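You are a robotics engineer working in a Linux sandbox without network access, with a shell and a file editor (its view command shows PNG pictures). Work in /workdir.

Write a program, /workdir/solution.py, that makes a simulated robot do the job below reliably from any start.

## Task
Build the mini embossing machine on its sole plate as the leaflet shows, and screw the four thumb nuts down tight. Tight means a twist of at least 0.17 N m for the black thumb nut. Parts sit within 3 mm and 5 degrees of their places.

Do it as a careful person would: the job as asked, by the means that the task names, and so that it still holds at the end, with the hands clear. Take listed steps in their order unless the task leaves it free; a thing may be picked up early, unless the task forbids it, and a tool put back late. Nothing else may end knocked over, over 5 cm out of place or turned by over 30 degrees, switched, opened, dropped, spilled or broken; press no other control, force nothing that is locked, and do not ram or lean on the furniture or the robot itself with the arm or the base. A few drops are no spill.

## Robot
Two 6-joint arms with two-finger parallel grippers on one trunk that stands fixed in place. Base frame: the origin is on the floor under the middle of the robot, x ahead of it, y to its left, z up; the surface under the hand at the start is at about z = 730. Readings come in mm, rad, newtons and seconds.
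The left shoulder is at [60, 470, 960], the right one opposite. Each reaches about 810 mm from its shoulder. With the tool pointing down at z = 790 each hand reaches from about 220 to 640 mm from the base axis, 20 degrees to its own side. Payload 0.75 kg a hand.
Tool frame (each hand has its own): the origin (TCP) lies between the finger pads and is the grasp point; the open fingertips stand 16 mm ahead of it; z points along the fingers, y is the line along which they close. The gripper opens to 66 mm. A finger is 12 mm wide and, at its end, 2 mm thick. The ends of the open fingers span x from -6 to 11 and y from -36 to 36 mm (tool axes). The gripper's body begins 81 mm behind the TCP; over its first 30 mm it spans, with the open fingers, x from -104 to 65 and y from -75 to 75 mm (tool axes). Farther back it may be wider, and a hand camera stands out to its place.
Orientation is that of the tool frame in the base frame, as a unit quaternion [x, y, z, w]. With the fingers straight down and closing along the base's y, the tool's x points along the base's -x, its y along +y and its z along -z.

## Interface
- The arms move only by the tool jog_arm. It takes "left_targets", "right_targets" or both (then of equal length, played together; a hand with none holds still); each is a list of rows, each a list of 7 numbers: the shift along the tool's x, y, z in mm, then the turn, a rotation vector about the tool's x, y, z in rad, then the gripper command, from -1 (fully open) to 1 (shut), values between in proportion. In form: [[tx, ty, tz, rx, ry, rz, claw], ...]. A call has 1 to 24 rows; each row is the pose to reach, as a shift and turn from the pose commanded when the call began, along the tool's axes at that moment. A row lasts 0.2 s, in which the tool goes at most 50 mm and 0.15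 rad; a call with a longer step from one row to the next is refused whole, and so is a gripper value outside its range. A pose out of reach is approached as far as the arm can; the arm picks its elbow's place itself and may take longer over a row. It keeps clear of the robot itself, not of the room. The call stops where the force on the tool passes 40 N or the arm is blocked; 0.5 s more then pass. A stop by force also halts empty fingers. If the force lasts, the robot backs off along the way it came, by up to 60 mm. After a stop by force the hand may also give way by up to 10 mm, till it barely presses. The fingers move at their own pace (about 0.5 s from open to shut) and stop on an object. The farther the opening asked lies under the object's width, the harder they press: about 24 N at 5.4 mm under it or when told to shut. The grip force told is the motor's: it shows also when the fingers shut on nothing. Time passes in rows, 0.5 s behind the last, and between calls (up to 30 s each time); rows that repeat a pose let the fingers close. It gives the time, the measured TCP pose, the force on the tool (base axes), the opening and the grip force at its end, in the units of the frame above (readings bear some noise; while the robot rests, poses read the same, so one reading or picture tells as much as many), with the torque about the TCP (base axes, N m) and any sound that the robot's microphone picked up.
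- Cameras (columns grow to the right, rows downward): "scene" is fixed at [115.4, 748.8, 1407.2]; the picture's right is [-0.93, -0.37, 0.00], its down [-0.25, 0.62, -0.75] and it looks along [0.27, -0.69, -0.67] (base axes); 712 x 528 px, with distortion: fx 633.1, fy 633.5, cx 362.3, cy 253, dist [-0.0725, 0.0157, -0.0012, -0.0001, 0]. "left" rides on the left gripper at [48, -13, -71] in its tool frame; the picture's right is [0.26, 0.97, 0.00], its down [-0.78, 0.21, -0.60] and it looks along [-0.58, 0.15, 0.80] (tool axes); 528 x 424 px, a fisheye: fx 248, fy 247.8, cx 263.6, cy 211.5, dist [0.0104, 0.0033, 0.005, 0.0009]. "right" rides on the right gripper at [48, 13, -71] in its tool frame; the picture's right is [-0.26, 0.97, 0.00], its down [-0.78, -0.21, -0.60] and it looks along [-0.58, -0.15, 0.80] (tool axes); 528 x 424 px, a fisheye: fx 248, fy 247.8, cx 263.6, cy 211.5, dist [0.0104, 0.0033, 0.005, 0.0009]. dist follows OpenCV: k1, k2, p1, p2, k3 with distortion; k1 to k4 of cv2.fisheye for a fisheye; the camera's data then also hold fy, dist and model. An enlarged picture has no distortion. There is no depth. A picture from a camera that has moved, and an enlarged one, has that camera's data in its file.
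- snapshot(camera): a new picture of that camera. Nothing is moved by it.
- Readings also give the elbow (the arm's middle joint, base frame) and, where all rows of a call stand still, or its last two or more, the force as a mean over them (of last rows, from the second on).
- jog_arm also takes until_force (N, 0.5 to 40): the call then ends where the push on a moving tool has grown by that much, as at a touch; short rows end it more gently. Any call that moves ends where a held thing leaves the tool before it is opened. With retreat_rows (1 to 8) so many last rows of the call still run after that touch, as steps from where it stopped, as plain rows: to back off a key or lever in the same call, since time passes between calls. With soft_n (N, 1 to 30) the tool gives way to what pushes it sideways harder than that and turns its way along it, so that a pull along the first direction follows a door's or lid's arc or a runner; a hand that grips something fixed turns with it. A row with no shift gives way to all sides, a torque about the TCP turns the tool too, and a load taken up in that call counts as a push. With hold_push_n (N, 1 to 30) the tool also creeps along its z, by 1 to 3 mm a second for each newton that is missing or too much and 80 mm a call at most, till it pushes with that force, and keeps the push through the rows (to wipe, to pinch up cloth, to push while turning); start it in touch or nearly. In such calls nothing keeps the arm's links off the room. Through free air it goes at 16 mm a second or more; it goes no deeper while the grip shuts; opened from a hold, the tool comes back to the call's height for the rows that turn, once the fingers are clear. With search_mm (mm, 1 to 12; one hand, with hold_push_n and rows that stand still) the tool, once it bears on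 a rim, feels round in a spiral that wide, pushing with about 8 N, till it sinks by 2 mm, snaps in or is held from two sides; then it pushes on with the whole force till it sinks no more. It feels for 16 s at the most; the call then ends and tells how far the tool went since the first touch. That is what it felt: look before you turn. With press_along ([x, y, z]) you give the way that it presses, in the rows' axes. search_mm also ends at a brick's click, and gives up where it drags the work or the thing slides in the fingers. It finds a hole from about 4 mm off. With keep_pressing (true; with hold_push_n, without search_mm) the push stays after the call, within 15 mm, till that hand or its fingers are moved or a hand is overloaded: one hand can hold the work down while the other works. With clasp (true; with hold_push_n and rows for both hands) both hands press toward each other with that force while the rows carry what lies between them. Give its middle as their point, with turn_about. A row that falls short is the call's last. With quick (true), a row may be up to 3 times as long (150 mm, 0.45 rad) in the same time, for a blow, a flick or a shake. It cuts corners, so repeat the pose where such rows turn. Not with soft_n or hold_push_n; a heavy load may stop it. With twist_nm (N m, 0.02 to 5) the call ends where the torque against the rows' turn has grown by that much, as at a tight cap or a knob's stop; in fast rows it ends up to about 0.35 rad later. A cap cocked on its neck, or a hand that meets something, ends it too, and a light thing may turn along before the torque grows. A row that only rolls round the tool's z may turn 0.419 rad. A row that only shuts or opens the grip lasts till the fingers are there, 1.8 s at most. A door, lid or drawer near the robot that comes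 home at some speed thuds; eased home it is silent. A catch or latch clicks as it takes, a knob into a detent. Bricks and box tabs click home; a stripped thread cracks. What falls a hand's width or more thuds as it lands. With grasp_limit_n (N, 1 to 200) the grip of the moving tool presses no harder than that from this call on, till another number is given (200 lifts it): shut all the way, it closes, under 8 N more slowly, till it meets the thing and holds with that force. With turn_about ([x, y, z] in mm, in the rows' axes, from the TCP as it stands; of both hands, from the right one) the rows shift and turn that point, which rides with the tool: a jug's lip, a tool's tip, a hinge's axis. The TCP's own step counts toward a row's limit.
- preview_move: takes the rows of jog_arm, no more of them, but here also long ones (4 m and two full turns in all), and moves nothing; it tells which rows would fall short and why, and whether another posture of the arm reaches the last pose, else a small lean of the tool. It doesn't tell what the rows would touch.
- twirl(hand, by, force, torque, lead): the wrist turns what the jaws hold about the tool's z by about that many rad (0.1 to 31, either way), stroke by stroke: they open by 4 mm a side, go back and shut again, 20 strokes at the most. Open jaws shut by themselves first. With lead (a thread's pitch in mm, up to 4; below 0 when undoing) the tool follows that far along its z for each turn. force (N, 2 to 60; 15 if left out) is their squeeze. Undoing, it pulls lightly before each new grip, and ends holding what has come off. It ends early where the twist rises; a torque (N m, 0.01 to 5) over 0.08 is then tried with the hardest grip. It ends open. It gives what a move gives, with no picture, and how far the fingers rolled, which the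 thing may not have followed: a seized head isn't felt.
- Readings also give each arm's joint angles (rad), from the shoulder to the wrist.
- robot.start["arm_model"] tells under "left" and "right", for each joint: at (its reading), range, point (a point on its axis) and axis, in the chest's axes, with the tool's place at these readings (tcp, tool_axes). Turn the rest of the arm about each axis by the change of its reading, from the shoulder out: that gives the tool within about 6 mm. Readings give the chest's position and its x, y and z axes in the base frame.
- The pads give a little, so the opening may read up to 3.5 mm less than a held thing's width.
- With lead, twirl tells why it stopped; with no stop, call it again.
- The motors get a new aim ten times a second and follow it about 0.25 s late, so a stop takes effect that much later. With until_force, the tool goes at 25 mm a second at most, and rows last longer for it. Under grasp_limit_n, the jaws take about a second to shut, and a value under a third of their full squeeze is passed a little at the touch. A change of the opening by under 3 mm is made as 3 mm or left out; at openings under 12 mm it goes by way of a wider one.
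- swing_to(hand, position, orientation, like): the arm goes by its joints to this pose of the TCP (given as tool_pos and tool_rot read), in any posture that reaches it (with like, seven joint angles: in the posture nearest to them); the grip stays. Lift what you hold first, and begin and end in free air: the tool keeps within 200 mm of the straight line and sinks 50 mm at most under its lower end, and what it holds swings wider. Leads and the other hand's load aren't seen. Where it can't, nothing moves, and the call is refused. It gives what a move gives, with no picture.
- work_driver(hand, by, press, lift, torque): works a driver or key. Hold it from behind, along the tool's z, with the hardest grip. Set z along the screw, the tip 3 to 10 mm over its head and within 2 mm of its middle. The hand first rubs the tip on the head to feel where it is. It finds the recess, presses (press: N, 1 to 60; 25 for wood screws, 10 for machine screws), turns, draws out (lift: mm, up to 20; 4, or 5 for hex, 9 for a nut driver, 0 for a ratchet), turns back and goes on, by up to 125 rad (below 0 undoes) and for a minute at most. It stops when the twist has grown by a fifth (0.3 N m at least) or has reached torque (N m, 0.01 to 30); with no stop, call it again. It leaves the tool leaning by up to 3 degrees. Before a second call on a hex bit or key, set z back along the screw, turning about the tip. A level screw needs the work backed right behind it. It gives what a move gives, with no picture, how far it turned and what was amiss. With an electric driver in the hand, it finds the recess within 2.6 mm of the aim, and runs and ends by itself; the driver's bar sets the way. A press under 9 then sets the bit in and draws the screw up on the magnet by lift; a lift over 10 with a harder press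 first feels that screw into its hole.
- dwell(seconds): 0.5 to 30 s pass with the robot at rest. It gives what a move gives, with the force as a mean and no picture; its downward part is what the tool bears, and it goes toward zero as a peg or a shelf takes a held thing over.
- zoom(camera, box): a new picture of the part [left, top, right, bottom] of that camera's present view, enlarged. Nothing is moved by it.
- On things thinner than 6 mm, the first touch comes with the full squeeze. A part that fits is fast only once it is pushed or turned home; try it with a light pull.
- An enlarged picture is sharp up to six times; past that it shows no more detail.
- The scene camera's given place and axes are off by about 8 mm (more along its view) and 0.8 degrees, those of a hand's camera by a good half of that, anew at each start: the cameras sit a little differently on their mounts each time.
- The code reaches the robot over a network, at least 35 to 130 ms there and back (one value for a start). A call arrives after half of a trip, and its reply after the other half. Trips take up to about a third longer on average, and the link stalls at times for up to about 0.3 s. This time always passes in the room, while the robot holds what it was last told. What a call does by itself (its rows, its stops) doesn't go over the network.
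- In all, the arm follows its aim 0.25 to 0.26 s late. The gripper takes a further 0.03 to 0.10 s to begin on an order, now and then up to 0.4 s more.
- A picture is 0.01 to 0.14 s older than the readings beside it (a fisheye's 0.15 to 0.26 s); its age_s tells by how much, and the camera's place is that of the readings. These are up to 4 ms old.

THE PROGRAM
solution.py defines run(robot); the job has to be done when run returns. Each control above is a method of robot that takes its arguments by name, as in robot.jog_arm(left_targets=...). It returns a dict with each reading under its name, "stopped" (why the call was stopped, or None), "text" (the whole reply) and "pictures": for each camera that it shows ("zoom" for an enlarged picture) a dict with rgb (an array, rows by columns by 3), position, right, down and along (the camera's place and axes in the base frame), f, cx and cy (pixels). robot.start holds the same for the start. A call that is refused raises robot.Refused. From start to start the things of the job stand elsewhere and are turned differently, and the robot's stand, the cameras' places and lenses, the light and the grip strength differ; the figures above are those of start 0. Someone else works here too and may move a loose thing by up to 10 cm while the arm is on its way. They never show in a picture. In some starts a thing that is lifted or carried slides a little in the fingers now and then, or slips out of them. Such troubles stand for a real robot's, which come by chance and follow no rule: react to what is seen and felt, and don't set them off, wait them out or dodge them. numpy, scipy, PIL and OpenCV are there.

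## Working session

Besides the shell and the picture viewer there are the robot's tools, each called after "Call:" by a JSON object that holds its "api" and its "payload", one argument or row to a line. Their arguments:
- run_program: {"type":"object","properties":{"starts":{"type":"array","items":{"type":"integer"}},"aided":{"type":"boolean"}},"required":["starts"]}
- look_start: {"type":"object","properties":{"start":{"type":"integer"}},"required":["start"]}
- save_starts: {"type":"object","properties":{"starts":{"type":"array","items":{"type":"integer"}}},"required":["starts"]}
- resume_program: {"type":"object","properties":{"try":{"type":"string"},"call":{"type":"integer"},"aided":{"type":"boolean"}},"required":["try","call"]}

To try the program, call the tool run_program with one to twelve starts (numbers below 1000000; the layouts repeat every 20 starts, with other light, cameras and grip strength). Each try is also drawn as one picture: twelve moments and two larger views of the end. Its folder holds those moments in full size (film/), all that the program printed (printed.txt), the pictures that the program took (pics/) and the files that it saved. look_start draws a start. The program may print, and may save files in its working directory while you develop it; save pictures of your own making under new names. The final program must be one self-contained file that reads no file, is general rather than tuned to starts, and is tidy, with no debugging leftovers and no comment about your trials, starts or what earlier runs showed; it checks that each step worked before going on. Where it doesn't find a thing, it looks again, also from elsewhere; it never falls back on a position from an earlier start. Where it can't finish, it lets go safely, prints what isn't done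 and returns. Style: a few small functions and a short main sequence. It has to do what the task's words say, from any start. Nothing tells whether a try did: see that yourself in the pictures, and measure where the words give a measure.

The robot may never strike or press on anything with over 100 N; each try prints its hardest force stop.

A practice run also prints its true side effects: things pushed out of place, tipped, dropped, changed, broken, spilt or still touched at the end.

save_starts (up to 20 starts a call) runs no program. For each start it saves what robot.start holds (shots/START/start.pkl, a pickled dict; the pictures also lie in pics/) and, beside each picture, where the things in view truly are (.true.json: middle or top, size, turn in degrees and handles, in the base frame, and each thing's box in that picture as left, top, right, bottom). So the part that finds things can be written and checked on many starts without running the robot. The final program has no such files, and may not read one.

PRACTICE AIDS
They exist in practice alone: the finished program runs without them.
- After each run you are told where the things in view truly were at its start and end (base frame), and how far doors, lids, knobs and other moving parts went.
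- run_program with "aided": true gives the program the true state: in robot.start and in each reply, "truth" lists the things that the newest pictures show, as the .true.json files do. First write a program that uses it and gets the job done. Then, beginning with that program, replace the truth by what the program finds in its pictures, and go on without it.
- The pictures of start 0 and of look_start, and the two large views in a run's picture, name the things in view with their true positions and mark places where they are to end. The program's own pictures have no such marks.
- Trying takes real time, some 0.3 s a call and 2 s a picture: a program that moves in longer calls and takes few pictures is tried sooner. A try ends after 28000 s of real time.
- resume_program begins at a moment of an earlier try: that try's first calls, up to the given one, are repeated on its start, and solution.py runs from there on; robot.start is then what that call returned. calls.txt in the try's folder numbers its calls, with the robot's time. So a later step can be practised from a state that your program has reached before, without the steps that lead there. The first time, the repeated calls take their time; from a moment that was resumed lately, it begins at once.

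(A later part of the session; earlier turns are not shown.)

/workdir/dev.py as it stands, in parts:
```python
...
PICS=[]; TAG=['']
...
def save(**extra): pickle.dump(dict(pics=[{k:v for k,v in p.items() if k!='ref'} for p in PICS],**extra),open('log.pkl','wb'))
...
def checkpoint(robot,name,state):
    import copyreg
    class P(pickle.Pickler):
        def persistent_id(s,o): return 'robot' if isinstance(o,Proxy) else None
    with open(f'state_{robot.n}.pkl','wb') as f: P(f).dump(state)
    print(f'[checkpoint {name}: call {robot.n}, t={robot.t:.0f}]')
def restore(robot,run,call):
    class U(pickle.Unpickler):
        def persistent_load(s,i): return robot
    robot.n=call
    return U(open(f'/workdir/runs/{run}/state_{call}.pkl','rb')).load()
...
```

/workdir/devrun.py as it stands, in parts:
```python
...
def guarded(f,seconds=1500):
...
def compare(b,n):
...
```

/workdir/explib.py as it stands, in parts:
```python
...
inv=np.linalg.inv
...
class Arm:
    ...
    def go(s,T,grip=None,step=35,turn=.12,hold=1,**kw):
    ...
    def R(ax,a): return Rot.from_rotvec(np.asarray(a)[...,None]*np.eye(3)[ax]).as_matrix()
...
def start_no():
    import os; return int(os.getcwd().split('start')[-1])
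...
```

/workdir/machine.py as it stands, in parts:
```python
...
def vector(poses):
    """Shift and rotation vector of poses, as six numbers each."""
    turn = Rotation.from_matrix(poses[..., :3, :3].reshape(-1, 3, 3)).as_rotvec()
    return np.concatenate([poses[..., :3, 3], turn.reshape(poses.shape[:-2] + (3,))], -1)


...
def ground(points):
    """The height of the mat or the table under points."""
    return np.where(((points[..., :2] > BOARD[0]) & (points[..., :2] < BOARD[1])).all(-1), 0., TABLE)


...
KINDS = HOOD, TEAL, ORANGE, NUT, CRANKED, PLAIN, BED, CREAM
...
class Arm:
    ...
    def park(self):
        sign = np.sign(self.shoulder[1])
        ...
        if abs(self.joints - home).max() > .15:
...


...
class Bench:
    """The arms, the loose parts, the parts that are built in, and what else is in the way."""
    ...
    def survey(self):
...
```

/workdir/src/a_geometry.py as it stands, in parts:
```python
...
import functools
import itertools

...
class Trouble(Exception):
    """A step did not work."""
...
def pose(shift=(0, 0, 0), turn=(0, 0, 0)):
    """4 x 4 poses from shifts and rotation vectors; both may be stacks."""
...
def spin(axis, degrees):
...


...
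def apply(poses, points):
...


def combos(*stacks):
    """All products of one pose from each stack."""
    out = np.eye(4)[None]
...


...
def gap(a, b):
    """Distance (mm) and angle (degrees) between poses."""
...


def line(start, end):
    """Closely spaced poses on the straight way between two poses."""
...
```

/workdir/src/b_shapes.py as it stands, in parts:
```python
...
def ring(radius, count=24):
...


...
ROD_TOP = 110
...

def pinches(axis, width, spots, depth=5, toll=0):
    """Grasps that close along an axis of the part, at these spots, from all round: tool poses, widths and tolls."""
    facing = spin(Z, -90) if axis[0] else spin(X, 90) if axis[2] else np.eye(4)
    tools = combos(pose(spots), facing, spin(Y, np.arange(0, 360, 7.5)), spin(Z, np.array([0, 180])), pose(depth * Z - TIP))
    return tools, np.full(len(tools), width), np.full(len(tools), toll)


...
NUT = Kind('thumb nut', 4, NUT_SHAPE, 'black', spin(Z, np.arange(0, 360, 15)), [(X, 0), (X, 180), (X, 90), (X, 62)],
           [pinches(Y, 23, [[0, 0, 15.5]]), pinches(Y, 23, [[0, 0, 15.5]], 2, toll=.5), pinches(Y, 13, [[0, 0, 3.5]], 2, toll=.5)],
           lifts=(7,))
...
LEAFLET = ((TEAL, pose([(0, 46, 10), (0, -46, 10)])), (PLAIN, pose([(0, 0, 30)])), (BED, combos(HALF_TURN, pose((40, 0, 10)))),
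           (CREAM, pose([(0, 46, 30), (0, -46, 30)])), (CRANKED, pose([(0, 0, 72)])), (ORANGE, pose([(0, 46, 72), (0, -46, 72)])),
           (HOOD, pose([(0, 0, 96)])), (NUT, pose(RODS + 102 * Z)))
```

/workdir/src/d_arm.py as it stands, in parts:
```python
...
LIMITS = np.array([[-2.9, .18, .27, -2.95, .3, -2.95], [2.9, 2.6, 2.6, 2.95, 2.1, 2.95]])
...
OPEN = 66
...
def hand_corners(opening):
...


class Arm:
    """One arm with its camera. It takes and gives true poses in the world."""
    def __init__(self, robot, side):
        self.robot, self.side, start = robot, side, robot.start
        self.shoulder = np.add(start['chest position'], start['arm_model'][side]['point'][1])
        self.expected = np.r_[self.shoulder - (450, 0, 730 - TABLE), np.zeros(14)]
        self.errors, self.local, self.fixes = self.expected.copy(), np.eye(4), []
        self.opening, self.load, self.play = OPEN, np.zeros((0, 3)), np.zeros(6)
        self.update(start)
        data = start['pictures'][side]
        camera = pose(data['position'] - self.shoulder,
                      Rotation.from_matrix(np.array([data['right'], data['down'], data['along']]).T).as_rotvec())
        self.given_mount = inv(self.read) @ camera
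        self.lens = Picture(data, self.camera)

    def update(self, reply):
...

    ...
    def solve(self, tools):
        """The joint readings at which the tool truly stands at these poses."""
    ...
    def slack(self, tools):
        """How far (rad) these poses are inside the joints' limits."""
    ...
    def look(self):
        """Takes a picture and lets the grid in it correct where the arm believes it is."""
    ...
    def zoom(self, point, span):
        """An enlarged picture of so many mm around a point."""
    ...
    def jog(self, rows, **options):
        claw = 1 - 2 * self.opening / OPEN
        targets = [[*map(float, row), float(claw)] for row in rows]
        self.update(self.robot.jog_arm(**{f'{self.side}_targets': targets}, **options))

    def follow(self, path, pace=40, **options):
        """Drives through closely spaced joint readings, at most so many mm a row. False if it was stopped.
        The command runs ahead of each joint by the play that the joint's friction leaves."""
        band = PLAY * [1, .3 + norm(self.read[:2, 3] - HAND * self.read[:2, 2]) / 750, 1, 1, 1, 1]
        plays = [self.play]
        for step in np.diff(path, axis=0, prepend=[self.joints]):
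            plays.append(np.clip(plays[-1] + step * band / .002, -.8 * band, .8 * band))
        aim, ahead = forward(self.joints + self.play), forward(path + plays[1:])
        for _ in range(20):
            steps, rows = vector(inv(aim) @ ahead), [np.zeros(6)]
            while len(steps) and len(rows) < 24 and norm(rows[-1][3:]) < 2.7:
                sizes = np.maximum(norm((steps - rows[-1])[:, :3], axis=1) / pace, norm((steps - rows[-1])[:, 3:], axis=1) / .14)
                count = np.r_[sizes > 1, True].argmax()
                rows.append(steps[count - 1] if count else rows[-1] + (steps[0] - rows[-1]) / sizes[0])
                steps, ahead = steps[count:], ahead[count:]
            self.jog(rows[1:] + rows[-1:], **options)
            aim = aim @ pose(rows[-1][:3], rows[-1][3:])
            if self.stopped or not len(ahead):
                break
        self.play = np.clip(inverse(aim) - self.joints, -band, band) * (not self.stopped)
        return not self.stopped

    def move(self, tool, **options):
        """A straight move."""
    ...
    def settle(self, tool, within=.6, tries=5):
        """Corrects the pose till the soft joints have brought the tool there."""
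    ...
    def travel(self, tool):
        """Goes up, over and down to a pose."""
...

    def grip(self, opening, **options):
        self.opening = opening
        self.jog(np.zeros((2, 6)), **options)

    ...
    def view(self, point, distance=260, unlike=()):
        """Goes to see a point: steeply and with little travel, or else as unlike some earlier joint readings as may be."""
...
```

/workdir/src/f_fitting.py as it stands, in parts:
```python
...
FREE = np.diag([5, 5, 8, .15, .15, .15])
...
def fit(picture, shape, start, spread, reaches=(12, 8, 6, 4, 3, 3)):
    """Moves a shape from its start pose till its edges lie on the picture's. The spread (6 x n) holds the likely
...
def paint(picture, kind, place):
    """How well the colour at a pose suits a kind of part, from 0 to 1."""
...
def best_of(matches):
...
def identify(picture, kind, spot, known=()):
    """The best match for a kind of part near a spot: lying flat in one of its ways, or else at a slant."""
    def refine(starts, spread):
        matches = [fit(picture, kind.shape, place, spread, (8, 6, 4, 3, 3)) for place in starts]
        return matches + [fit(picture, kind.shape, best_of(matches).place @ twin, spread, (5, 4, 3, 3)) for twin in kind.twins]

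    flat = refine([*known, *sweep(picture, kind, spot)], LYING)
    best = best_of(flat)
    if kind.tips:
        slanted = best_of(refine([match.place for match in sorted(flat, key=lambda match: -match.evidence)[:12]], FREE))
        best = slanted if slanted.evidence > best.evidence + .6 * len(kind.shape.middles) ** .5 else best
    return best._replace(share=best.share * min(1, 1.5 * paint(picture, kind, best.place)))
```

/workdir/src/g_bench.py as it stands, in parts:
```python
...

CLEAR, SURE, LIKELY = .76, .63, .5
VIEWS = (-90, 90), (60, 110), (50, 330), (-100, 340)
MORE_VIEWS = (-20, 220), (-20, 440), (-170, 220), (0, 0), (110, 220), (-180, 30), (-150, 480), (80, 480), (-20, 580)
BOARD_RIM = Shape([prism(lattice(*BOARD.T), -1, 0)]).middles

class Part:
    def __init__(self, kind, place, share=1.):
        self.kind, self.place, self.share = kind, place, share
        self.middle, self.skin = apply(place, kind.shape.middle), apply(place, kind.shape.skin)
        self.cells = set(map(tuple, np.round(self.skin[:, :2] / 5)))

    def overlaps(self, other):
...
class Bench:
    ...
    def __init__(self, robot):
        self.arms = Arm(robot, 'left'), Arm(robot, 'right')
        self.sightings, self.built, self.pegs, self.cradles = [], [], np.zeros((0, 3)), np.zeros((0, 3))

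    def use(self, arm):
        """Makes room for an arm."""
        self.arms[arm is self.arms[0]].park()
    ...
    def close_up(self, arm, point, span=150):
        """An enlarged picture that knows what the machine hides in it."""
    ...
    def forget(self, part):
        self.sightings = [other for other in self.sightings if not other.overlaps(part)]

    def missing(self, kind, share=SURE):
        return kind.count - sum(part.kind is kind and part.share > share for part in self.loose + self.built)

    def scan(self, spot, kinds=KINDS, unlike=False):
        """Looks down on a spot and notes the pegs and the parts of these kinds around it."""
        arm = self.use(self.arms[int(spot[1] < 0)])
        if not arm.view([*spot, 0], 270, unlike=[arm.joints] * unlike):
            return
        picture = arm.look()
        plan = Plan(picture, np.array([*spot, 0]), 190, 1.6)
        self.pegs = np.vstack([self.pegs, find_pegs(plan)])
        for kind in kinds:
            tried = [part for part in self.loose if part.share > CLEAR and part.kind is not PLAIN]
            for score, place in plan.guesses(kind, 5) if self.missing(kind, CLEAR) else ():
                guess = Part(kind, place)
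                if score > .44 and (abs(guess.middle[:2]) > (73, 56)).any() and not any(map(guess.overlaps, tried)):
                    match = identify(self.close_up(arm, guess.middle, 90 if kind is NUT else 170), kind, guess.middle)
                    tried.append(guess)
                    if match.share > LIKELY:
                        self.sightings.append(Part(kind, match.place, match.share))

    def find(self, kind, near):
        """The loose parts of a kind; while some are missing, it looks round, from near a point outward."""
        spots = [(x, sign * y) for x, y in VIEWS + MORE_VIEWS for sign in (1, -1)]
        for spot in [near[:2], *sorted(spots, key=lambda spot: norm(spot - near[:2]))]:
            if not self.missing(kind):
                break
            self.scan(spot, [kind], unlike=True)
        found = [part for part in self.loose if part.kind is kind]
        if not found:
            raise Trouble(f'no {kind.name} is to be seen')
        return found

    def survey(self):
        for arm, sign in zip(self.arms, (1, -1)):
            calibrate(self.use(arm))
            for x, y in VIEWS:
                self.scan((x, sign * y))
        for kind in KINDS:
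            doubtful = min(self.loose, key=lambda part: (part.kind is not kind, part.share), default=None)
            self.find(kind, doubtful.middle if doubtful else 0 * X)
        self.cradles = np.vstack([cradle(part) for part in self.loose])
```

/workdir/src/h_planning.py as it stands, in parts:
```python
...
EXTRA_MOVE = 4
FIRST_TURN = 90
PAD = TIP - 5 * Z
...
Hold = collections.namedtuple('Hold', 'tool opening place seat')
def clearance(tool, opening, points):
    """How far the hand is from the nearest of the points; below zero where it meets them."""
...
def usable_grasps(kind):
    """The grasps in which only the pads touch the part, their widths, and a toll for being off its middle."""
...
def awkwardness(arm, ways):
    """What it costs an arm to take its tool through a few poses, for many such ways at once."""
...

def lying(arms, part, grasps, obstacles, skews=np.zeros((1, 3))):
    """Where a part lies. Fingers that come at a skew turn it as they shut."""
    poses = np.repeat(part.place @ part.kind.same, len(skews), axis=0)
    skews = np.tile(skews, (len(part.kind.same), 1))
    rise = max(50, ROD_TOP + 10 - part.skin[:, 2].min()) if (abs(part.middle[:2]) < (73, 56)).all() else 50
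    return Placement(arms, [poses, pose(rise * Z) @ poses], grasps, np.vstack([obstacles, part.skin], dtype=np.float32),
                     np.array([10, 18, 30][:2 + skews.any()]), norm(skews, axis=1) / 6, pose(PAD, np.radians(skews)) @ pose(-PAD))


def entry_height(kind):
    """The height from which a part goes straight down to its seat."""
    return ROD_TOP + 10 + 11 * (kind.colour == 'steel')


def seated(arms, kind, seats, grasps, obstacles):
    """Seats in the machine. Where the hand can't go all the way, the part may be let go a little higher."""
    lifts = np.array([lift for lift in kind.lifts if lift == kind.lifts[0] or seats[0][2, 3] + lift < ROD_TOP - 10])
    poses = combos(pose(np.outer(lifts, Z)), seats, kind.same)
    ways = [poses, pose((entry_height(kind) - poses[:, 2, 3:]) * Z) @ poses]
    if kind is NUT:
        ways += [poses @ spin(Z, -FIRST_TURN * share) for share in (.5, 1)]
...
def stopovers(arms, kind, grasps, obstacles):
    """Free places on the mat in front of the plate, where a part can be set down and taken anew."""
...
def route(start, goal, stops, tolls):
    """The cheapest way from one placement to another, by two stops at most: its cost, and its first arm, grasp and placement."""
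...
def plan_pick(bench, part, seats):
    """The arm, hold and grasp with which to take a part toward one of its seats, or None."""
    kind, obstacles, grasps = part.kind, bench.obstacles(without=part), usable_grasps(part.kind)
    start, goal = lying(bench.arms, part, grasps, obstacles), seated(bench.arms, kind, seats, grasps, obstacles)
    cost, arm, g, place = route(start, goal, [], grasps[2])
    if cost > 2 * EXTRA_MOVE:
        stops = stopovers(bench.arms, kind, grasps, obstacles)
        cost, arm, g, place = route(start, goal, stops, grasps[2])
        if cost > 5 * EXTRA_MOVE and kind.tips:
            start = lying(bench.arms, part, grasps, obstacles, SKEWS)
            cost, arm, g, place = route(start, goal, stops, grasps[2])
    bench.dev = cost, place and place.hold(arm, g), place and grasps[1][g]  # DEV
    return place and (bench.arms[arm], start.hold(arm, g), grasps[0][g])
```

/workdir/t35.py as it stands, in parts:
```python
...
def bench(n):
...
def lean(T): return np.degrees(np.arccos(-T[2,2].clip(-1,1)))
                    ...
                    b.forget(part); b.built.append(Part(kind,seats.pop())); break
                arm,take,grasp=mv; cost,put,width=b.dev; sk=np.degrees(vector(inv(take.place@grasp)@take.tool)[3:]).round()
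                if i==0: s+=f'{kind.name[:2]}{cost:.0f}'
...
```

View /workdir/tmp/m.png

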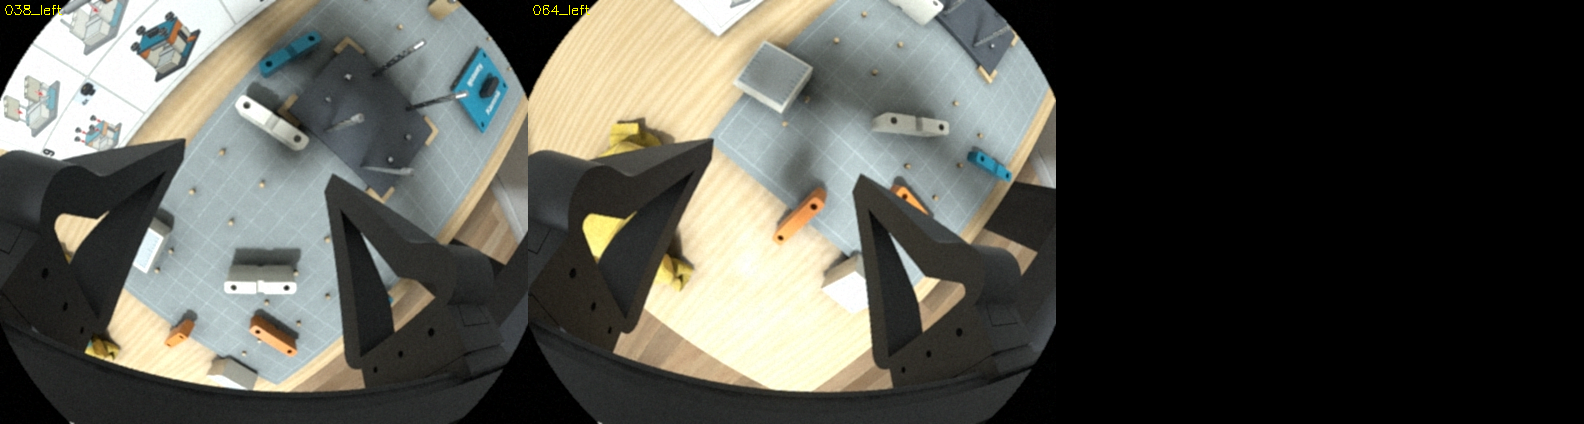

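```bash
cd /workdir; export OPENBLAS_NUM_THREADS=1; python3 - <<'E'
import re
def sub(f,a,b):
    s=open(f).read(); assert a in s,(f,a); open(f,'w').write(s.replace(a,b,1))
g='src/g_bench.py'
sub(g,"CLEAR, SURE, LIKELY = .76, .63, .5","CLEAR, SURE, LIKELY = .76, .69, .52")
sub(g,'''            for score, place in plan.guesses(kind, 5) if self.missing(kind, CLEAR) else ():
                guess = Part(kind, place)
                if score > .44 and (abs(guess.middle[:2]) > (73, 56)).any() and not any(map(guess.overlaps, tried)):
                    match = identify(self.close_up(arm, guess.middle, 90 if kind is NUT else 170), kind, guess.middle)
''','''            if not self.missing(kind, CLEAR):
                continue
            guesses = [Part(kind, place) for score, place in plan.guesses(kind, 5) if score > .44]
            for guess in [part for part in self.doubts(kind) if norm(part.middle[:2] - spot) < 60] + guesses:
                if not on_plate(guess.middle) and guess.middle[0] < FARTHEST and not any(map(guess.overlaps, tried)):
                    match = identify(self.close_up(arm, guess.middle, 90 if kind is NUT else 170), kind, guess.middle)
''')
sub(g,'''    def scan(self''','''    def doubts(self, kind):
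        """Sightings of a kind that a second look may bear out."""
        parts = [part for part in self.loose if part.share > SURE]
        known = len(parts)
        for part in sorted(self.sightings, key=lambda part: -part.share):
            if part.kind is kind and not any(map(part.overlaps, parts)):
                parts.append(part)
        return parts[known:known + 3]

    def scan(self''')
sub(g,'''    def find(self, kind, near):
        """The loose parts of a kind; while some are missing, it looks round, from near a point outward."""
        spots = [(x, sign * y) for x, y in VIEWS + MORE_VIEWS for sign in (1, -1)]
        for spot in [near[:2], *sorted(spots, key=lambda spot: norm(spot - near[:2]))]:
''','''    def find(self, kind):
        """The loose parts of a kind; while some are missing, it looks round, from where one was last lost outward."""
        spots = sorted(((x, sign * y) for x, y in VIEWS + MORE_VIEWS for sign in (1, -1)), key=lambda spot: norm(spot - self.lost_at))
        for spot in [self.lost_at] * self.lost_at.any().item() + [part.middle[:2] for part in self.doubts(kind)] + spots:
''')
sub(g,'''            doubtful = min(self.loose, key=lambda part: (part.kind is not kind, part.share), default=None)
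            self.find(kind, doubtful.middle if doubtful else 0 * X)
''','''            self.find(kind)
''')
sub(g,'''np.zeros((0, 3)), np.zeros((0, 3))

''','''np.zeros((0, 3)), np.zeros((0, 3))
        self.lost_at = np.zeros(2)

''')
sub(g,'''if not other.overlaps(part)]
''','''if not other.overlaps(part)]
        self.lost_at = part.middle[:2]
''')
sub(g,"BOARD_RIM =","FARTHEST = 190\nBOARD_RIM =")
sub('src/b_shapes.py','''def pinches(''','''def on_plate(point):
    return (abs(point[:2]) < (73, 56)).all()


def pinches(''')
sub('src/h_planning.py',"(abs(part.middle[:2]) < (73, 56)).all()","on_plate(part.middle)")
sub('src/f_fitting.py',"best.share * min(1, 1.5 * paint(picture, kind, best.place)))","best.share * min(1, 1.5 * paint(picture, kind, best.place)) * (1.1 if kind.colour == 'steel' else 1))")
d='src/d_arm.py'
sub(d,'''        claw = 1 - 2 * self.opening / OPEN
        targets = [[*map(float, row), float(claw)] for row in rows]
        self.update(''','''        """Plays rows of shifts and turns. A change of the opening comes first."""
        rows = [np.zeros(6)] * (self.opening != self.asked) + list(rows)
        targets = [[*map(float, row), float(1 - 2 * self.opening / OPEN)] for row in rows]
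        self.asked = self.opening
        self.update(''')
sub(d,"len(rows) < 24","len(rows) < 23")
sub(d,"self.opening, self.load, self.play = OPEN, np.zeros((0, 3)), np.zeros(6)","self.opening, self.asked, self.load, self.play = OPEN, OPEN, np.zeros((0, 3)), np.zeros(6)")
sub(d,'''    def grip(self, opening, **options):
        self.opening = opening
        self.jog(np.zeros((2, 6)), **options)''','''    def grip(self, opening):
        self.opening = opening
        self.jog(np.zeros((1, 6)))''')
E
cat >> src/h_planning.py <<'E'


def plan_put(bench, arm, kind, held, seats):
    """The hold in which to let go of a part that the hand has in this pose: at a seat, at a stopover, or None."""
    obstacles, index = bench.obstacles(), bench.arms.index(arm)
    grasps = inv(held)[None], np.array([arm.width + .5]), np.array([5.])
    goal = seated(bench.arms, kind, seats, grasps, obstacles)
    hold = goal.hold(index, 0)
    if goal.best[index, 0] < 2 * EXTRA_MOVE:
        return hold
    grasps = tuple(map(np.concatenate, zip(grasps, usable_grasps(kind))))
    hand = types.SimpleNamespace(best=np.full((2, len(grasps[0])), np.inf), holds={}, hold=lambda *_: None)
    hand.best[index, 0] = 0
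    place = route(hand, seated(bench.arms, kind, seats, grasps, obstacles), stopovers(bench.arms, kind, grasps, obstacles), grasps[2])[3]
    return place and place.hold(index, 0)


def way_in(arm, hold, obstacles):
    """The clearest way into a hold: a pose over it where the hand can open wide, and the pose straight below that
    from which the hand goes along its fingers."""
    def merit(back):
        near = hold.tool @ pose(-back * Z)
        way = np.vstack([line(hold.tool, near)[::3], pose(np.outer(range(0, 100, 8), Z)) @ near])
        return arm.slack(way[:-6]).min() > 0, min(3, *(clearance(tool, hold.opening, obstacles) for tool in way))
    obstacles = obstacles[norm(obstacles[:, :2] - hold.tool[:2, 3], axis=1) < 280]
    near = hold.tool @ pose(-max((10, 20, 0, 35, 50), key=merit) * Z)
    above = pose(np.outer(range(40, 160, 10), Z)) @ near
    return next((tool for tool in above if clearance(tool, OPEN, obstacles) > 8), above[-1]), near


def plan_stroke(bench, seat):
    """The arm that turns a nut farthest in one stroke, with little lean, and its poses along that stroke."""
    grasps, widths, tolls = (values[usable_grasps(NUT)[1] > 20] for values in usable_grasps(NUT))
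    obstacles = bench.obstacles()
    obstacles = obstacles[(obstacles[:, 2] > 99) & (norm(obstacles[:, :2] - seat[:2, 3], axis=1) > 14)]
    turns, options = seat @ spin(Z, -np.arange(0, 360, 5)), []
    for grasp, toll in zip(grasps[grasps[:, 2, 2] < -.55], tolls[grasps[:, 2, 2] < -.55]):
        tools = turns @ grasp
        for arm in bench.arms:
            good = np.isfinite(awkwardness(arm, np.array([tools, np.roll(tools, -1, 0), pose(30 * Z) @ tools]))) & (arm.slack(tools) > .04)
            good[good] = [clearance(tool, STROKE_OPENING, obstacles) > 3 for tool in tools[good]]
            runs = np.array([np.r_[np.roll(good, -first)[:42], False].argmin() for first in range(72)])
            first = np.where(runs == runs.max(), np.roll(arm.slack(tools), -runs.max() // 2), -9).argmax()
            options.append((runs.max() * (1 - .1 * toll) * (-grasp[2, 2]) ** .7, arm, np.roll(tools, -first, 0)[:runs.max()]))
    merit, arm, tools = max(options, key=lambda option: option[0])
    if merit < 4:
        raise Trouble('no arm can turn the nut')
    return arm, tools
E
sed -i 's/^FIRST_TURN = 90/FIRST_TURN = 90\nSTROKE_OPENING = 38/' src/h_planning.py
sed -i 's/^import itertools/import itertools\nimport types/' src/a_geometry.py
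cat > src/i_moves.py <<'E'


# ---------------------------------------------------------------- moving parts

NEAR_REACHES = 20, 14, 10, 7, 5, 3, 3
NUT_TWIST = .22


def span(kind):
    """How many mm a close picture of a part should take in."""
    return 1.15 * norm(np.ptp(kind.shape.corners, axis=0)) + 25


def nearest(kind, place, like):
    """Of the poses that look the same as a place, the one nearest to another."""
    places = place @ kind.same
    return places[gap(like, places)[1].argmin()]


def confirm(bench, arm, part, place):
    """Looks closely at a part that is believed to be at a place. Gives its true pose, if that is about right."""
    arm.look()
    match = identify(bench.close_up(arm, part.middle, span(part.kind) + 20), part.kind, part.middle, [place])
    seen = Part(part.kind, nearest(part.kind, match.place, place))
    bench.forget(part)
    if match.share > LIKELY and norm(seen.middle - part.middle) < 6 and gap(seen.place, place)[1] < 10:
        return seen.place
    if match.share > SURE:
        bench.sightings.append(seen)
    raise Trouble(f'the {part.kind.name} is not where it was seen')


def withdraw(bench, arm, opening, part):
    """Lets go of a part and takes the hand away."""
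    arm.load = np.zeros((0, 3))
    arm.grip(opening)
    above, near = way_in(arm, Hold(arm.tool, opening, None, None), np.vstack([bench.obstacles(), part.skin], dtype=np.float32))
    arm.follow(arm.solve(np.vstack([line(arm.tool, near), line(near, above)])), pace=12)
    arm.grip(OPEN)


def lower(arm, tool):
    """Goes straight down to a pose in short stages, with a wiggle where it sticks. False if it stays stuck."""
    for height in np.arange(0, max(arm.tool[2, 3] - tool[2, 3] - 5, 1), 18)[::-1]:
        stage = pose(height * Z) @ tool
        arm.move(stage, pace=7)
        if not arm.stopped and arm.tool[2, 3] - stage[2, 3] > 4.5:
            arm.follow(arm.solve(pose(np.insert(np.vstack([ring(2.5, 8), [0, 0]]), 2, 0, axis=1)) @ stage), pace=3)
        if arm.stopped or arm.tool[2, 3] - stage[2, 3] > 4.5:
            return False
    return arm.settle(tool, within=1, tries=1)


class Carry:
    """A part in a hand, from its picking up on."""

    def __init__(self, bench, part, seats):
        self.bench, self.kind = bench, part.kind
        plan = plan_pick(bench, part, seats)
        if plan is None:
            bench.forget(part)
            raise Trouble(f'no grasp takes the {part.kind.name} to its seat')
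        self.arm, hold, grasp, self.width = plan
        above, near = way_in(self.arm, hold, bench.obstacles())
        bench.use(self.arm).travel(above)
        shift = confirm(bench, self.arm, part, hold.place) @ inv(hold.place)
        self.origin = Hold(shift @ hold.tool, hold.opening, shift @ hold.place, None)
        self.seize(shift @ near, grasp)

    def seize(self, near, grasp):
        arm, (tool, opening, place, _) = self.arm, self.origin
        part, arm.opening = Part(self.kind, place), opening
        ready = line(tool, near @ pose(-6 * Z))[:8][-1] if gap(tool, near)[0] > 5 else pose(15 * Z) @ tool
        if arm.move(pose(15 * Z) @ near, pace=20) and arm.settle(pose(15 * Z) @ near, within=1.2, tries=2) and arm.follow(
                arm.solve(np.vstack([line(arm.tool, near), line(near, tool)])), pace=7) and arm.settle(tool, within=1.2, tries=3):
            arm.grip(0)
        if arm.opening or abs(arm.width - self.width) > 3.5:
            withdraw(self.bench, arm, opening, part)
            raise Trouble(f'the fingers missed the {self.kind.name}')
        as_it_lay = inv(arm.tool) @ place
        squared = pose((apply(as_it_lay, grasp[:3, 3]) + grasp[:3, :3].T @ -grasp[:3, 3] * 0) * [1, 0, 1]) @ inv(grasp)
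        arm.load = apply(squared, self.kind.shape.corners)
        arm.move(pose(rise_of(part) * Z) @ tool, pace=12)
        self.measure([squared, as_it_lay])

    def check(self):
        if self.arm.width < self.width - 4:
            self.arm.load, self.bench.lost_at = np.zeros((0, 3)), self.arm.tool[:2, 3]
            self.arm.grip(OPEN)
            raise Trouble(f'the {self.kind.name} slipped out of the fingers')

    def measure(self, guesses):
        """Finds how the part sits between the fingers."""
        self.check()
        arm, shape = self.arm, self.kind.shape
        picture = arm.zoom(apply(arm.tool @ guesses[0], shape.middle), span(self.kind))
        spread = np.kron(np.eye(2), arm.tool[:3, :3]) * [4, .7, 4, .03, .15, .03]
        slips = combos(pose([0 * Z, 6 * Z]), pose(PAD), spin(Y, np.array([0, -14, 14])), pose(-PAD), guesses)
        match = best_of(fit(picture, shape, arm.tool @ guess, spread, NEAR_REACHES) for guess in slips)
        self.held = inv(arm.tool) @ match.place
        arm.load = apply(self.held, shape.corners)

    def bring_over(self, seats):
        """Carries the part to over a seat or a stopover. Gives the hold in which to let go."""
        for _ in range(4):
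            hold = plan_put(self.bench, self.arm, self.kind, self.held, seats)
            if hold is None:
                raise Trouble(f'the {self.kind.name} is not held in a way that gets it to its seat')
            planned = self.held
            self.arm.travel(pose(rise_of(Part(self.kind, hold.place)) * Z) @ hold.tool)
            self.arm.look()
            self.measure([planned])
            distance, angle = gap(planned, self.held)
            if distance < 2.5 and angle < 4:
                return hold._replace(tool=hold.place @ inv(self.held))
        raise Trouble(f'the {self.kind.name} keeps moving in the fingers')

    def set_down(self, seats):
        """Brings the part down at a seat or a stopover, and gives that hold."""
        for _ in range(4):
            hold = self.bring_over(seats)
            mouth = pose(max(ROD_TOP + 4 - hold.place[2, 3] if hold.seat is not None else 0, 10) * Z) @ hold.tool
            self.arm.settle(mouth)
            if lower(self.arm, hold.tool):
                return hold
            self.check()
            self.arm.move(pose(10 * Z) @ mouth, pace=12)
            self.measure([self.held])
        raise Trouble(f'the {self.kind.name} does not go down')

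    def put_back(self):
        tool, opening, place, _ = self.origin
        part = Part(self.kind, place)
        self.arm.travel(pose(rise_of(part) * Z) @ tool)
        lower(self.arm, tool)
        withdraw(self.bench, self.arm, opening, part)
        self.bench.sightings.append(part)


def inspect(bench, arm, kind, place):
    """The best match for a part that was let go at or over a place in the machine, from nearby or else from above."""
    middle, matches = apply(place, kind.shape.middle), []
    for again in (False, True):
        if again:
            arm.view(middle, 200, unlike=[arm.joints])
        arm.look()
        picture = bench.close_up(arm, middle, span(kind) + 20)
        heights = [height for height in (0, 4, 8, 16, 24, 32, 44, 56, 70) if place[2, 3] + height < ROD_TOP + 5]
        matches.append(best_of(fit(picture, kind.shape, pose(height * Z) @ place, FREE / 2, NEAR_REACHES[1:]) for height in heights))
        if matches[-1].share > LIKELY and is_seated(kind, matches[-1].place, place):
            return matches[-1]
    return best_of(matches)


def is_seated(kind, place, seat):
    offset = apply(place, kind.shape.middle) - apply(seat, kind.shape.middle)
    if kind is NUT:
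        return norm(offset[:2]) < 3 and offset[2] < 10 and place[2, 2] > .97
    axes = [1] if kind.colour == 'steel' else [0, 1, 2]
    return norm(offset) < 2.5 and (abs((place[:3, :3] * seat[:3, :3]).sum(0)[axes]) > np.cos(np.radians(4))).all()


def screw_down(bench, seat, height):
    """Turns a nut that stands so high over its seat, stroke by stroke, till it resists in two strokes running."""
    arm, stroke = plan_stroke(bench, seat)
    hold = Hold(pose(height * Z) @ stroke[0], STROKE_OPENING, None, None)
    above, near = way_in(arm, hold, bench.obstacles())
    bench.use(arm).travel(above)
    arm.look()
    arm.opening = STROKE_OPENING
    arm.follow(arm.solve(np.vstack([line(arm.tool, near), line(near, hold.tool)])), pace=10)
    turned, stops = 0, 0
    while turned < 360 * (height + 2.5) and stops < 2:
        tools = pose(max(height - turned / 360, 0) * Z) @ stroke
        arm.settle(tools[0], within=2, tries=2)
        arm.opening = 0
        arm.follow(arm.solve(tools), twist_nm=NUT_TWIST)
        reached = gap(arm.tool, tools)[1].argmin()
        turned, stops = turned + 5 * max(reached, 4), (stops + 1) * bool(arm.stopped)
        arm.opening = STROKE_OPENING
        arm.follow(arm.solve(tools[reached::-1]))
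    withdraw(bench, arm, STROKE_OPENING, Part(NUT, seat))
    return arm, stops == 2


def move_part(bench, kind, seats):
    """One move of the outermost loose part of a kind: into a seat, or to a stopover on its way there."""
    carry = Carry(bench, max(bench.find(kind), key=lambda part: (part.share > SURE, part.stopping, abs(part.middle[1]))), seats)
    arm = carry.arm
    try:
        hold = carry.set_down(seats)
    except Trouble:
        carry.check()
        carry.put_back()
        raise
    if kind is NUT and hold.seat is not None:
        arm.follow(arm.solve(pose(-Z) @ hold.place @ spin(Z, -np.arange(0, FIRST_TURN + 1, 5)) @ inv(carry.held)))
    part = Part(kind, hold.place)
    withdraw(bench, arm, hold.opening, part)
    if hold.seat is None:
        part.stopping = True
        bench.sightings.append(part)
        return
    match = inspect(bench, arm, kind, hold.seat)
    if match.share > LIKELY and is_seated(kind, match.place, hold.seat):
        bench.built.append(Part(kind, hold.seat))
        if kind is NUT:
            tighten(bench, hold.seat)
        return
    bench.lost_at = part.middle[:2]
    if match.share > LIKELY:
        bench.sightings.append(Part(kind, match.place))
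    raise Trouble(f'the {kind.name} does not sit in its place')


def tighten(bench, seat):
    height = 6.2
    for _ in range(3):
        arm, resists = screw_down(bench, seat, height)
        height = inspect(bench, arm, NUT, seat).place[2, 3] - seat[2, 3]
        if resists and height < 2:
            return
    print('A thumb nut may not be tight.')


def build_in(bench, kind, seats):
    """Brings all parts of a kind to their seats."""
    for _ in range(8 * len(seats) + 1):
        free = [seat for seat in seats if all(gap(seat, part.place)[0] > 5 for part in bench.built)]
        if not free:
            return
        try:
            move_part(bench, kind, free)
        except Trouble as trouble:
            print(f'Trying again: {trouble}.')
    raise Trouble(f'the {kind.name} could not be built in')
E
python3 - <<'E'
def sub(f,a,b):
    s=open(f).read(); assert a in s,(f,a); open(f,'w').write(s.replace(a,b,1))
h='/workdir/src/h_planning.py'
sub(h,"    rise = max(50, ROD_TOP + 10 - part.skin[:, 2].min()) if on_plate(part.middle) else 50\n","")
sub(h,"pose(rise * Z) @ poses], grasps, np.vstack","pose(rise_of(part) * Z) @ poses], grasps, np.vstack")
sub(h,'''def entry_height(kind):
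    """The height from which a part goes straight down to its seat."""
    return ROD_TOP + 10 + 11 * (kind.colour == 'steel')


''','')
sub(h,'''def lying(''','''def entry_height(kind):
    """The height from which a part goes straight down to its seat."""
    return ROD_TOP + 12 + 11 * (kind.colour == 'steel')


def rise_of(part):
    """How far a part has to go straight up to be free."""
    return max(entry_height(part.kind) - part.place[2, 3], 10) if on_plate(part.middle) else 50


def lying(''')
sub(h,"start.hold(arm, g), grasps[0][g])","start.hold(arm, g), grasps[0][g], grasps[1][g])")
sub(h,"The arm, hold and grasp with which","The arm, hold, grasp and width with which")
sub('/workdir/src/g_bench.py',"self.kind, self.place, self.share = kind, place, share","self.kind, self.place, self.share, self.stopping = kind, place, share, False")
i='/workdir/src/i_moves.py'
sub(i,"        ready = line(tool, near @ pose(-6 * Z))[:8][-1] if gap(tool, near)[0] > 5 else pose(15 * Z) @ tool\n","")
sub(i,"pose((apply(as_it_lay, grasp[:3, 3]) + grasp[:3, :3].T @ -grasp[:3, 3] * 0) * [1, 0, 1]) @ inv(grasp)","pose((apply(as_it_lay @ grasp, PAD) - PAD) * [1, 0, 1]) @ inv(grasp)")
E
sed -i 's/arm,take,grasp=mv/arm,take,grasp,_=mv/' t35.py
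cat > t37.py <<'E'
from t35 import *
for n in (0,3,4,8,18,1):
    b=bench(n); b.sightings=[]; b.built=[Part(k,s) for k,ss in LEAFLET for s in ss]; o=[]; t=time.time()
    for seat in LEAFLET[-1][1]:
        arm,tools=plan_stroke(b,seat); o.append(f'{arm.side[0]} {5*len(tools)-5} lean{lean(tools[0]):.0f} cam{tools[0][2,0]:.1f}')
    print(n,o,round(time.time()-t,1))
E
python3 t37.py
```

```text
0 ['r 205 lean0 cam-0.0', 'l 205 lean0 cam-0.0', 'r 205 lean0 cam-0.0', 'l 205 lean0 cam-0.0'] 1.3
3 ['r 205 lean0 cam-0.0', 'l 145 lean23 cam-0.4', 'r 205 lean0 cam-0.0', 'l 120 lean38 cam-0.6'] 1.1
4 ['r 205 lean0 cam-0.0', 'r 150 lean22 cam-0.4', 'r 170 lean15 cam-0.3', 'r 105 lean30 cam-0.5'] 0.9
8 ['r 205 lean0 cam-0.0', 'r 205 lean0 cam-0.0', 'r 205 lean0 cam-0.0', 'r 205 lean0 cam-0.0'] 1.3
18 ['r 205 lean0 cam-0.0', 'l 115 lean30 cam-0.5', 'r 135 lean30 cam-0.5', 'l 85 lean38 cam-0.6'] 0.9
1 ['r 140 lean22 cam-0.4', 'l 150 lean22 cam-0.4', 'r 110 lean38 cam-0.6', 'l 110 lean30 cam-0.5'] 0.8
```

```bash
cd /workdir; export OPENBLAS_NUM_THREADS=1; cat > src/j_main.py <<'E'


def run(robot):
    bench = Bench(robot)
    try:
        bench.survey()
        for kind, seats in LEAFLET:
            build_in(bench, kind, seats)
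    except (Trouble, robot.Refused) as trouble:
        left = [kind.name for kind, _ in LEAFLET if sum(part.kind is kind for part in bench.built) < kind.count]
        print(f'Stopped: {trouble}. Not built in: {", ".join(left)}.')
    for arm in bench.arms:
        arm.park()
E
cat >> devrun.py <<'E'

def note(*a):
    dev.LOGF.write(f'[{dev.ROBOT.n} t={dev.ROBOT.t:.0f}] '+' '.join(str(x) for x in a)+'\n')
def v6(T): v=vector(T); return np.r_[v[:3],np.degrees(v[3:])].round(1)
def lean(T): return round(float(np.degrees(np.arccos(-T[2,2].clip(-1,1)))))
def instrument():
    import builtins
    def wrap(o,name,after=None,before=None):
        f=getattr(o,name)
        def g(*a,**k):
            if before: before(*a,**k)
            r=f(*a,**k)
            if after: after(r,*a,**k)
            return r
        setattr(o,name,g)
    def jog(r,arm,rows,**k):
        t=dev.ROBOT.last.get('text',''); snd=[l for l in t.split('\n') if 'sound' in l.lower() or 'heard' in l.lower()]
        note('   jog',arm.side[0],len(rows),'tip',apply(arm.tool,PAD).round(1),'lean',lean(arm.tool),'w',arm.width,'F',arm.force,'M',arm.moment,arm.stopped or '',*snd)
    wrap(m.Arm,'jog',jog)
    def fit(r,p,shape,start,*a,**k):
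        for e in dev.PICS[-3:]:
            if e['ref']() is p and r.evidence>e.get('evidence',-1e9): e.update(evidence=r.evidence,share=r.share,place=r.place,kind=[k for k in KINDS if k.shape is shape][:1])
    wrap(m,'fit',fit)
    wrap(m,'plan_pick',lambda r,b,part,seats: note('PICK',part.kind.name,part.middle.round(),f'share {part.share:.2f} tilt',lean(-part.place),r and (r[0].side,'lean',lean(r[1].tool),'w',float(r[3]),'open',float(r[1].opening),'cost',round(float(b.dev[0]),1),'seat' if b.dev[1].seat is not None else 'stop')),lambda *a:dev.TAG.__setitem__(0,'confirm'))
    wrap(m,'plan_put',lambda r,*a: note('PUT',r and (r.place[:3,3].round(),'lean',lean(r.tool),'seat' if r.seat is not None else 'stop')))
    wrap(m,'confirm',lambda r,b,arm,part,place: note(' confirm',v6(inv(place)@r),f"share {dev.PICS[-1]['share']:.2f}"))
    wrap(m.Carry,'measure',lambda r,c,g: note(' held',v6(inv(g[0])@c.held),f"share {dev.PICS[-1].get('share',0):.2f}"),lambda *a:dev.TAG.__setitem__(0,'held'))
    wrap(m,'inspect',lambda r,b,arm,kind,place: note(' inspect',v6(inv(place)@r.place),f'share {r.share:.2f}'),lambda *a:dev.TAG.__setitem__(0,'inspect'))
    wrap(m,'lower',lambda r,arm,tool: note(' lower',r,(arm.tool[:3,3]-tool[:3,3]).round(1)))
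    wrap(m,'screw_down',lambda r,*a: note(' screwed',r[1:]))
    wrap(m,'plan_stroke',lambda r,*a: note('STROKE',r[0].side,5*len(r[1])-5,'lean',lean(r[1][0])))
    wrap(m.Bench,'scan',None,lambda b,spot,*a,**k:(dev.TAG.__setitem__(0,'scan'),note('scan',np.round(spot),*[x.name for x in (a[0] if a else [])])))
    def mark(b,*a):
        pr=builtins.print; builtins.print=note
        try: dev.checkpoint(dev.ROBOT,'',b); dev.save()
        finally: builtins.print=pr
    wrap(m,'move_part',None,mark)
    wrap(m.Bench,'survey',lambda r,b: note('SURVEY',*compare(b,start_no())))
    def say(*a): note('SAY',*a); print(*a)
    m.print=say
def full(resume=None,seconds=4500,upto=None):
    def f(robot):
        instrument()
        if upto: m.LEAFLET=m.LEAFLET[:upto]
        if resume:
            b=dev.restore(robot,*(resume[start_no()] if isinstance(resume,dict) else resume))
            for a in b.arms: a.update(robot.start) if a.side+'_tool_pos' in robot.start else None
            b.survey=lambda:None; cls=m.Bench; m.Bench=lambda r:b; b.__class__=cls
            del b.survey; cls.survey=lambda s:None
        m.run(robot); print('sim',round(robot.t))
    return guarded(f,seconds)
E
python3 dev.py; cat > solution.py <<'E'
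import sys,os; os.environ['OPENBLAS_NUM_THREADS']='1'; sys.path.insert(0,'/workdir')
from devrun import *
run=full(upto=3,seconds=1500)
E
python3 -c "import solution"
```

```text
(no output)
```

Call:
{"api": "run_program", "payload": {
  "starts": [0,10]
}}

```text
start 0: the program ran to its end; ended at 133 s after 131 calls; force stops 0; side effects: none; picture: runs/020_start0/film.png
truly, at the start (base frame, mm): teal bearing block middle [291.0, 74.0, 757.0], turned -5.0 degrees; teal bearing block middle [495.0, -109.0, 757.0], turned 16.0 degrees; cream bearing block middle [515.0, 108.0, 768.0], turned -50.0 degrees; cream bearing block middle [379.0, 214.0, 768.0], turned 155.0 degrees; orange bearing block middle [530.0, 201.0, 759.0], turned -26.0 degrees; orange bearing block middle [409.0, 311.0, 759.0], turned -7.0 degrees; plain steel roller middle [506.0, -245.0, 769.0], turned -90.0 degrees; roller with crank middle [435.0, -261.0, 780.0], turned -90.0 degrees; cream feed bed middle [537.0, 308.0, 762.0], turned -135.0 degrees; cream feed bed middle [372.0, 404.0, 754.0], turned 86.0 degrees; teal machine hood middle [315.0, -170.0, 768.0], turned -90.0 degrees; black thumb nut middle [342.0, -401.0, 740.0], turned 149.0 degrees; black thumb nut middle [410.0, -397.0, 740.0], turned 100.0 degrees; black thumb nut middle [394.0, -214.0, 757.0], turned -91.0 degrees; black thumb nut middle [338.0, -349.0, 757.0], turned 78.0 degrees; sole plate middle [415.0, 5.0, 802.0], turned -90.0 degrees
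truly, at the end (base frame, mm): teal bearing block middle [291.0, 74.0, 757.0], turned -5.0 degrees; teal bearing block middle [495.0, -109.0, 757.0], turned 16.0 degrees; cream bearing block middle [515.0, 108.0, 768.0], turned -50.0 degrees; cream bearing block middle [379.0, 214.0, 768.0], turned 155.0 degrees; orange bearing block middle [530.0, 201.0, 759.0], turned -26.0 degrees; orange bearing block middle [409.0, 311.0, 759.0], turned -7.0 degrees; plain steel roller middle [506.0, -245.0, 769.0], turned -90.0 degrees; roller with crank middle [435.0, -261.0, 780.0], turned -90.0 degrees; cream feed bed middle [537.0, 308.0, 762.0], turned -135.0 degrees; cream feed bed middle [372.0, 404.0, 754.0], turned 86.0 degrees; teal machine hood middle [315.0, -170.0, 768.0], turned -90.0 degrees; black thumb nut middle [394.0, -214.0, 757.0], turned -91.0 degrees; sole plate middle [415.0, 5.0, 802.0], turned -90.0 degrees; embossing machine board middle [390.0, 5.0, 764.0], turned -90.0 degrees; embossing machine leaflet middle [695.0, 7.0, 863.0], turned -89.0 degrees; yellow t-shirt middle [585.0, 516.0, 758.0], its own corners (two of the hem, then the upper outer ends) [[648.0, 498.0, 732.0], [619.0, 585.0, 732.0], [589.0, 612.0, 731.0], [629.0, 434.0, 731.0]], the middle of its top edge [485.0, 537.0, 732.0], 21% lying open
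EXC TypeError("can't multiply sequence by non-int of type 'numpy.bool'")
real 161 cpu 47

start 10: the program ran to its end; ended at 122 s after 120 calls; force stops 0; side effects: none; picture: runs/020_start10/film.png
truly, at the start (base frame, mm): teal bearing block middle [366.0, 287.0, 757.0], turned 107.0 degrees; teal bearing block middle [576.0, -117.0, 757.0], turned -90.0 degrees; cream bearing block middle [620.0, -2.0, 768.0], turned 159.0 degrees; cream bearing block middle [404.0, 398.0, 751.0], turned -98.0 degrees; orange bearing block middle [585.0, 195.0, 759.0], turned -90.0 degrees; orange bearing block middle [381.0, 227.0, 759.0], turned -129.0 degrees; plain steel roller middle [606.0, -245.0, 769.0], turned -90.0 degrees; roller with crank middle [535.0, -261.0, 780.0], turned -90.0 degrees; cream feed bed middle [634.0, 285.0, 762.0], turned 13.0 degrees; cream feed bed middle [481.0, 323.0, 762.0], turned 160.0 degrees; teal machine hood middle [415.0, -170.0, 768.0], turned -90.0 degrees; black thumb nut middle [485.0, -211.0, 757.0], turned 49.0 degrees; black thumb nut middle [546.0, -382.0, 740.0], turned -46.0 degrees; black thumb nut middle [483.0, -335.0, 757.0], turned 149.0 degrees; black thumb nut middle [597.0, -338.0, 757.0], turned -146.0 degrees; embossing machine board middle [490.0, 5.0, 764.0], turned -90.0 degrees
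truly, at the end (base frame, mm): teal bearing block middle [366.0, 287.0, 757.0], turned 107.0 degrees; teal bearing block middle [576.0, -117.0, 757.0], turned -90.0 degrees; cream bearing block middle [620.0, -2.0, 768.0], turned 159.0 degrees; cream bearing block middle [404.0, 398.0, 751.0], turned -98.0 degrees; orange bearing block middle [585.0, 195.0, 759.0], turned -90.0 degrees; orange bearing block middle [381.0, 227.0, 759.0], turned -129.0 degrees; plain steel roller middle [606.0, -245.0, 769.0], turned -90.0 degrees; roller with crank middle [535.0, -261.0, 780.0], turned -90.0 degrees; cream feed bed middle [634.0, 285.0, 762.0], turned 13.0 degrees; cream feed bed middle [481.0, 323.0, 762.0], turned 160.0 degrees; teal machine hood middle [415.0, -170.0, 768.0], turned -90.0 degrees; black thumb nut middle [485.0, -211.0, 757.0], turned 49.0 degrees; black thumb nut middle [546.0, -382.0, 740.0], turned -46.0 degrees; black thumb nut middle [483.0, -335.0, 757.0], turned 149.0 degrees; black thumb nut middle [597.0, -338.0, 757.0], turned -146.0 degrees; embossing machine board middle [490.0, 5.0, 764.0], turned -90.0 degrees
EXC TypeError("can't multiply sequence by non-int of type 'numpy.bool'")
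real 142 cpu 38
```

```bash
cd /workdir; export OPENBLAS_NUM_THREADS=1; python3 - <<'E'
def sub(f,a,b):
    s=open(f).read(); assert a in s,(f,a); open(f,'w').write(s.replace(a,b,1))
sub('src/d_arm.py',"[np.zeros(6)] * (self.opening != self.asked) + list(rows)","rows if self.opening == self.asked else [np.zeros(6), *rows]")
E
cat > mock.py <<'E'
"""kinematic mock: whole flow on true layouts, checks limits and hand collisions"""
from t35 import *
import types
class Mock:
    class Refused(Exception): pass
    def __init__(s,b):
        s.b=b; s.t=0; s.n=0; s.cmd={a.side:a.read.copy() for a in b.arms}; s.w={a.side:66. for a in b.arms}; s.want=14; s.bad={}; s.last={}
    def jog_arm(s,**k):
        s.n+=1; s.t+=.6
        for a in s.b.arms:
            rows=k.get(a.side+'_targets')
            if not rows: continue
            rows=np.array(rows); assert len(rows)<=24; d=np.diff(rows[:,:6],axis=0,prepend=np.zeros((1,6)))
            assert norm(d[:,:3],axis=1).max()<=50 and norm(d[:,3:],axis=1).max()<=.15
            Ts=s.cmd[a.side]@pose(rows[:,:3],rows[:,3:6]); s.cmd[a.side]=Ts[-1]; s.t+=.2*len(rows); o=(1-rows[-1,6])*33; s.w[a.side]=o if o>1 else s.want
            ob=s.b.obstacles(); W=pose(a.errors[:3])@Ts; tree=KDTree(ob)
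            for T in W:
                if o>1 or len(a.load):
                    c=clearance(T,s.w[a.side],ob) if not s.nut else 9; z=apply(T,hand_corners(s.w[a.side])); g=(z[:,2]-ground(z)).min()
                    if min(c,g+1)<0: s.bad.setdefault(s.tag+' hand',[]).append(round(float(min(c,g)),1))
                if a.slack(T)<-.06: s.bad.setdefault(s.tag+' limit%d'%np.minimum(a.solve(T)-LIMITS[0],LIMITS[1]-a.solve(T)).argmin(),[]).append(round(float(a.slack(T)),2))
        r={'stopped':None}
        if 'twist_nm' in k:
            s.strokes+=1
            if s.strokes>3: r['stopped']='twist'
        for a in s.b.arms:
            T=s.cmd[a.side]; r.update({a.side+'_tool_pos':T[:3,3]+a.shoulder,a.side+'_tool_rot':Rotation.from_matrix(T[:3,:3]).as_quat(),a.side+'_width':s.w[a.side],a.side+'_wrist_force':np.zeros(3),a.side+'_moment':np.zeros(3)})
        return r
m.PLAY=m.PLAY*1e-3
m.Arm.look=lambda a:None; m.Arm.zoom=lambda a,*k:types.SimpleNamespace(blockers=[])
m.identify=lambda p,k,s,known=():Match(1,.9,known[0]); m.fit=lambda p,sh,T,*a:Match(1,.9,T)
pp=m.plan_pick; sd=m.screw_down
def plan(b,part,seats):
    r=pp(b,part,seats); R.tag=part.kind.name[:6]; R.moves+=1; R.nut=False
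    if r: R.want=r[3]-.5
    return r
def screw(*a): R.strokes=0; R.want=22.6; R.tag='screw'; R.nut=True; return sd(*a)
m.plan_pick=plan; m.screw_down=screw
for n in map(int,sys.argv[1:]):
    b=bench(n); R=Mock(b); R.moves=0; t=time.time()
    for a in b.arms: a.robot=R
    b.survey=lambda:None; b.scan=lambda *a,**k:None; m.Bench=lambda r:b
    m.run(R); print(n,'built',len(b.built),'moves',R.moves,'calls',R.n,'sim',round(R.t),'cpu',round(time.time()-t),{k:(len(v),min(v)) for k,v in R.bad.items()},flush=True)
E
timeout 550 python3 mock.py 0 10 4 2>&1 | tail -20
```

```text
Trying again: no cream bearing block is to be seen.
Trying again: no cream bearing block is to be seen.
Trying again: no cream bearing block is to be seen.
Trying again: no cream bearing block is to be seen.
Trying again: no cream bearing block is to be seen.
Trying again: no cream bearing block is to be seen.
Trying again: no cream bearing block is to be seen.
Trying again: no cream bearing block is to be seen.
Stopped: the cream bearing block could not be built in. Not built in: roller with crank, orange bearing block, hood, thumb nut.
0 built 7 moves 8 calls 142 sim 239 cpu 11 {}
Traceback (most recent call last):
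  File "/workdir/mock.py", line 40, in <module>
    b=bench(n); R=Mock(b); R.moves=0; t=time.time()
  File "/workdir/t35.py", line 19, in bench
    b.cradles=np.vstack([cradle(p) for p in b.loose]); b.pegs=dev.restore(dev.Proxy(type('R',(),dict(start=None,Refused=None))),'019_start0',110).pegs
                                                              ~~~~~~~~~~~^^^^^^^^^^^^^^^^^^^^^^^^^^^^^^^^^^^^^^^^^^^^^^^^^^^^^^^^^^^^^^^^^^^^^^^^
  File "/workdir/dev.py", line 58, in restore
    return U(open(f'/workdir/runs/{run}/state_{call}.pkl','rb')).load()
           ~~~~~~~~~~~~~~~~~~~~~~~~~~~~~~~~~~~~~~~~~~~~~~~~~~~~~~~~~~^^
_pickle.UnpicklingError: NEWOBJ class argument must be a type, not function
```

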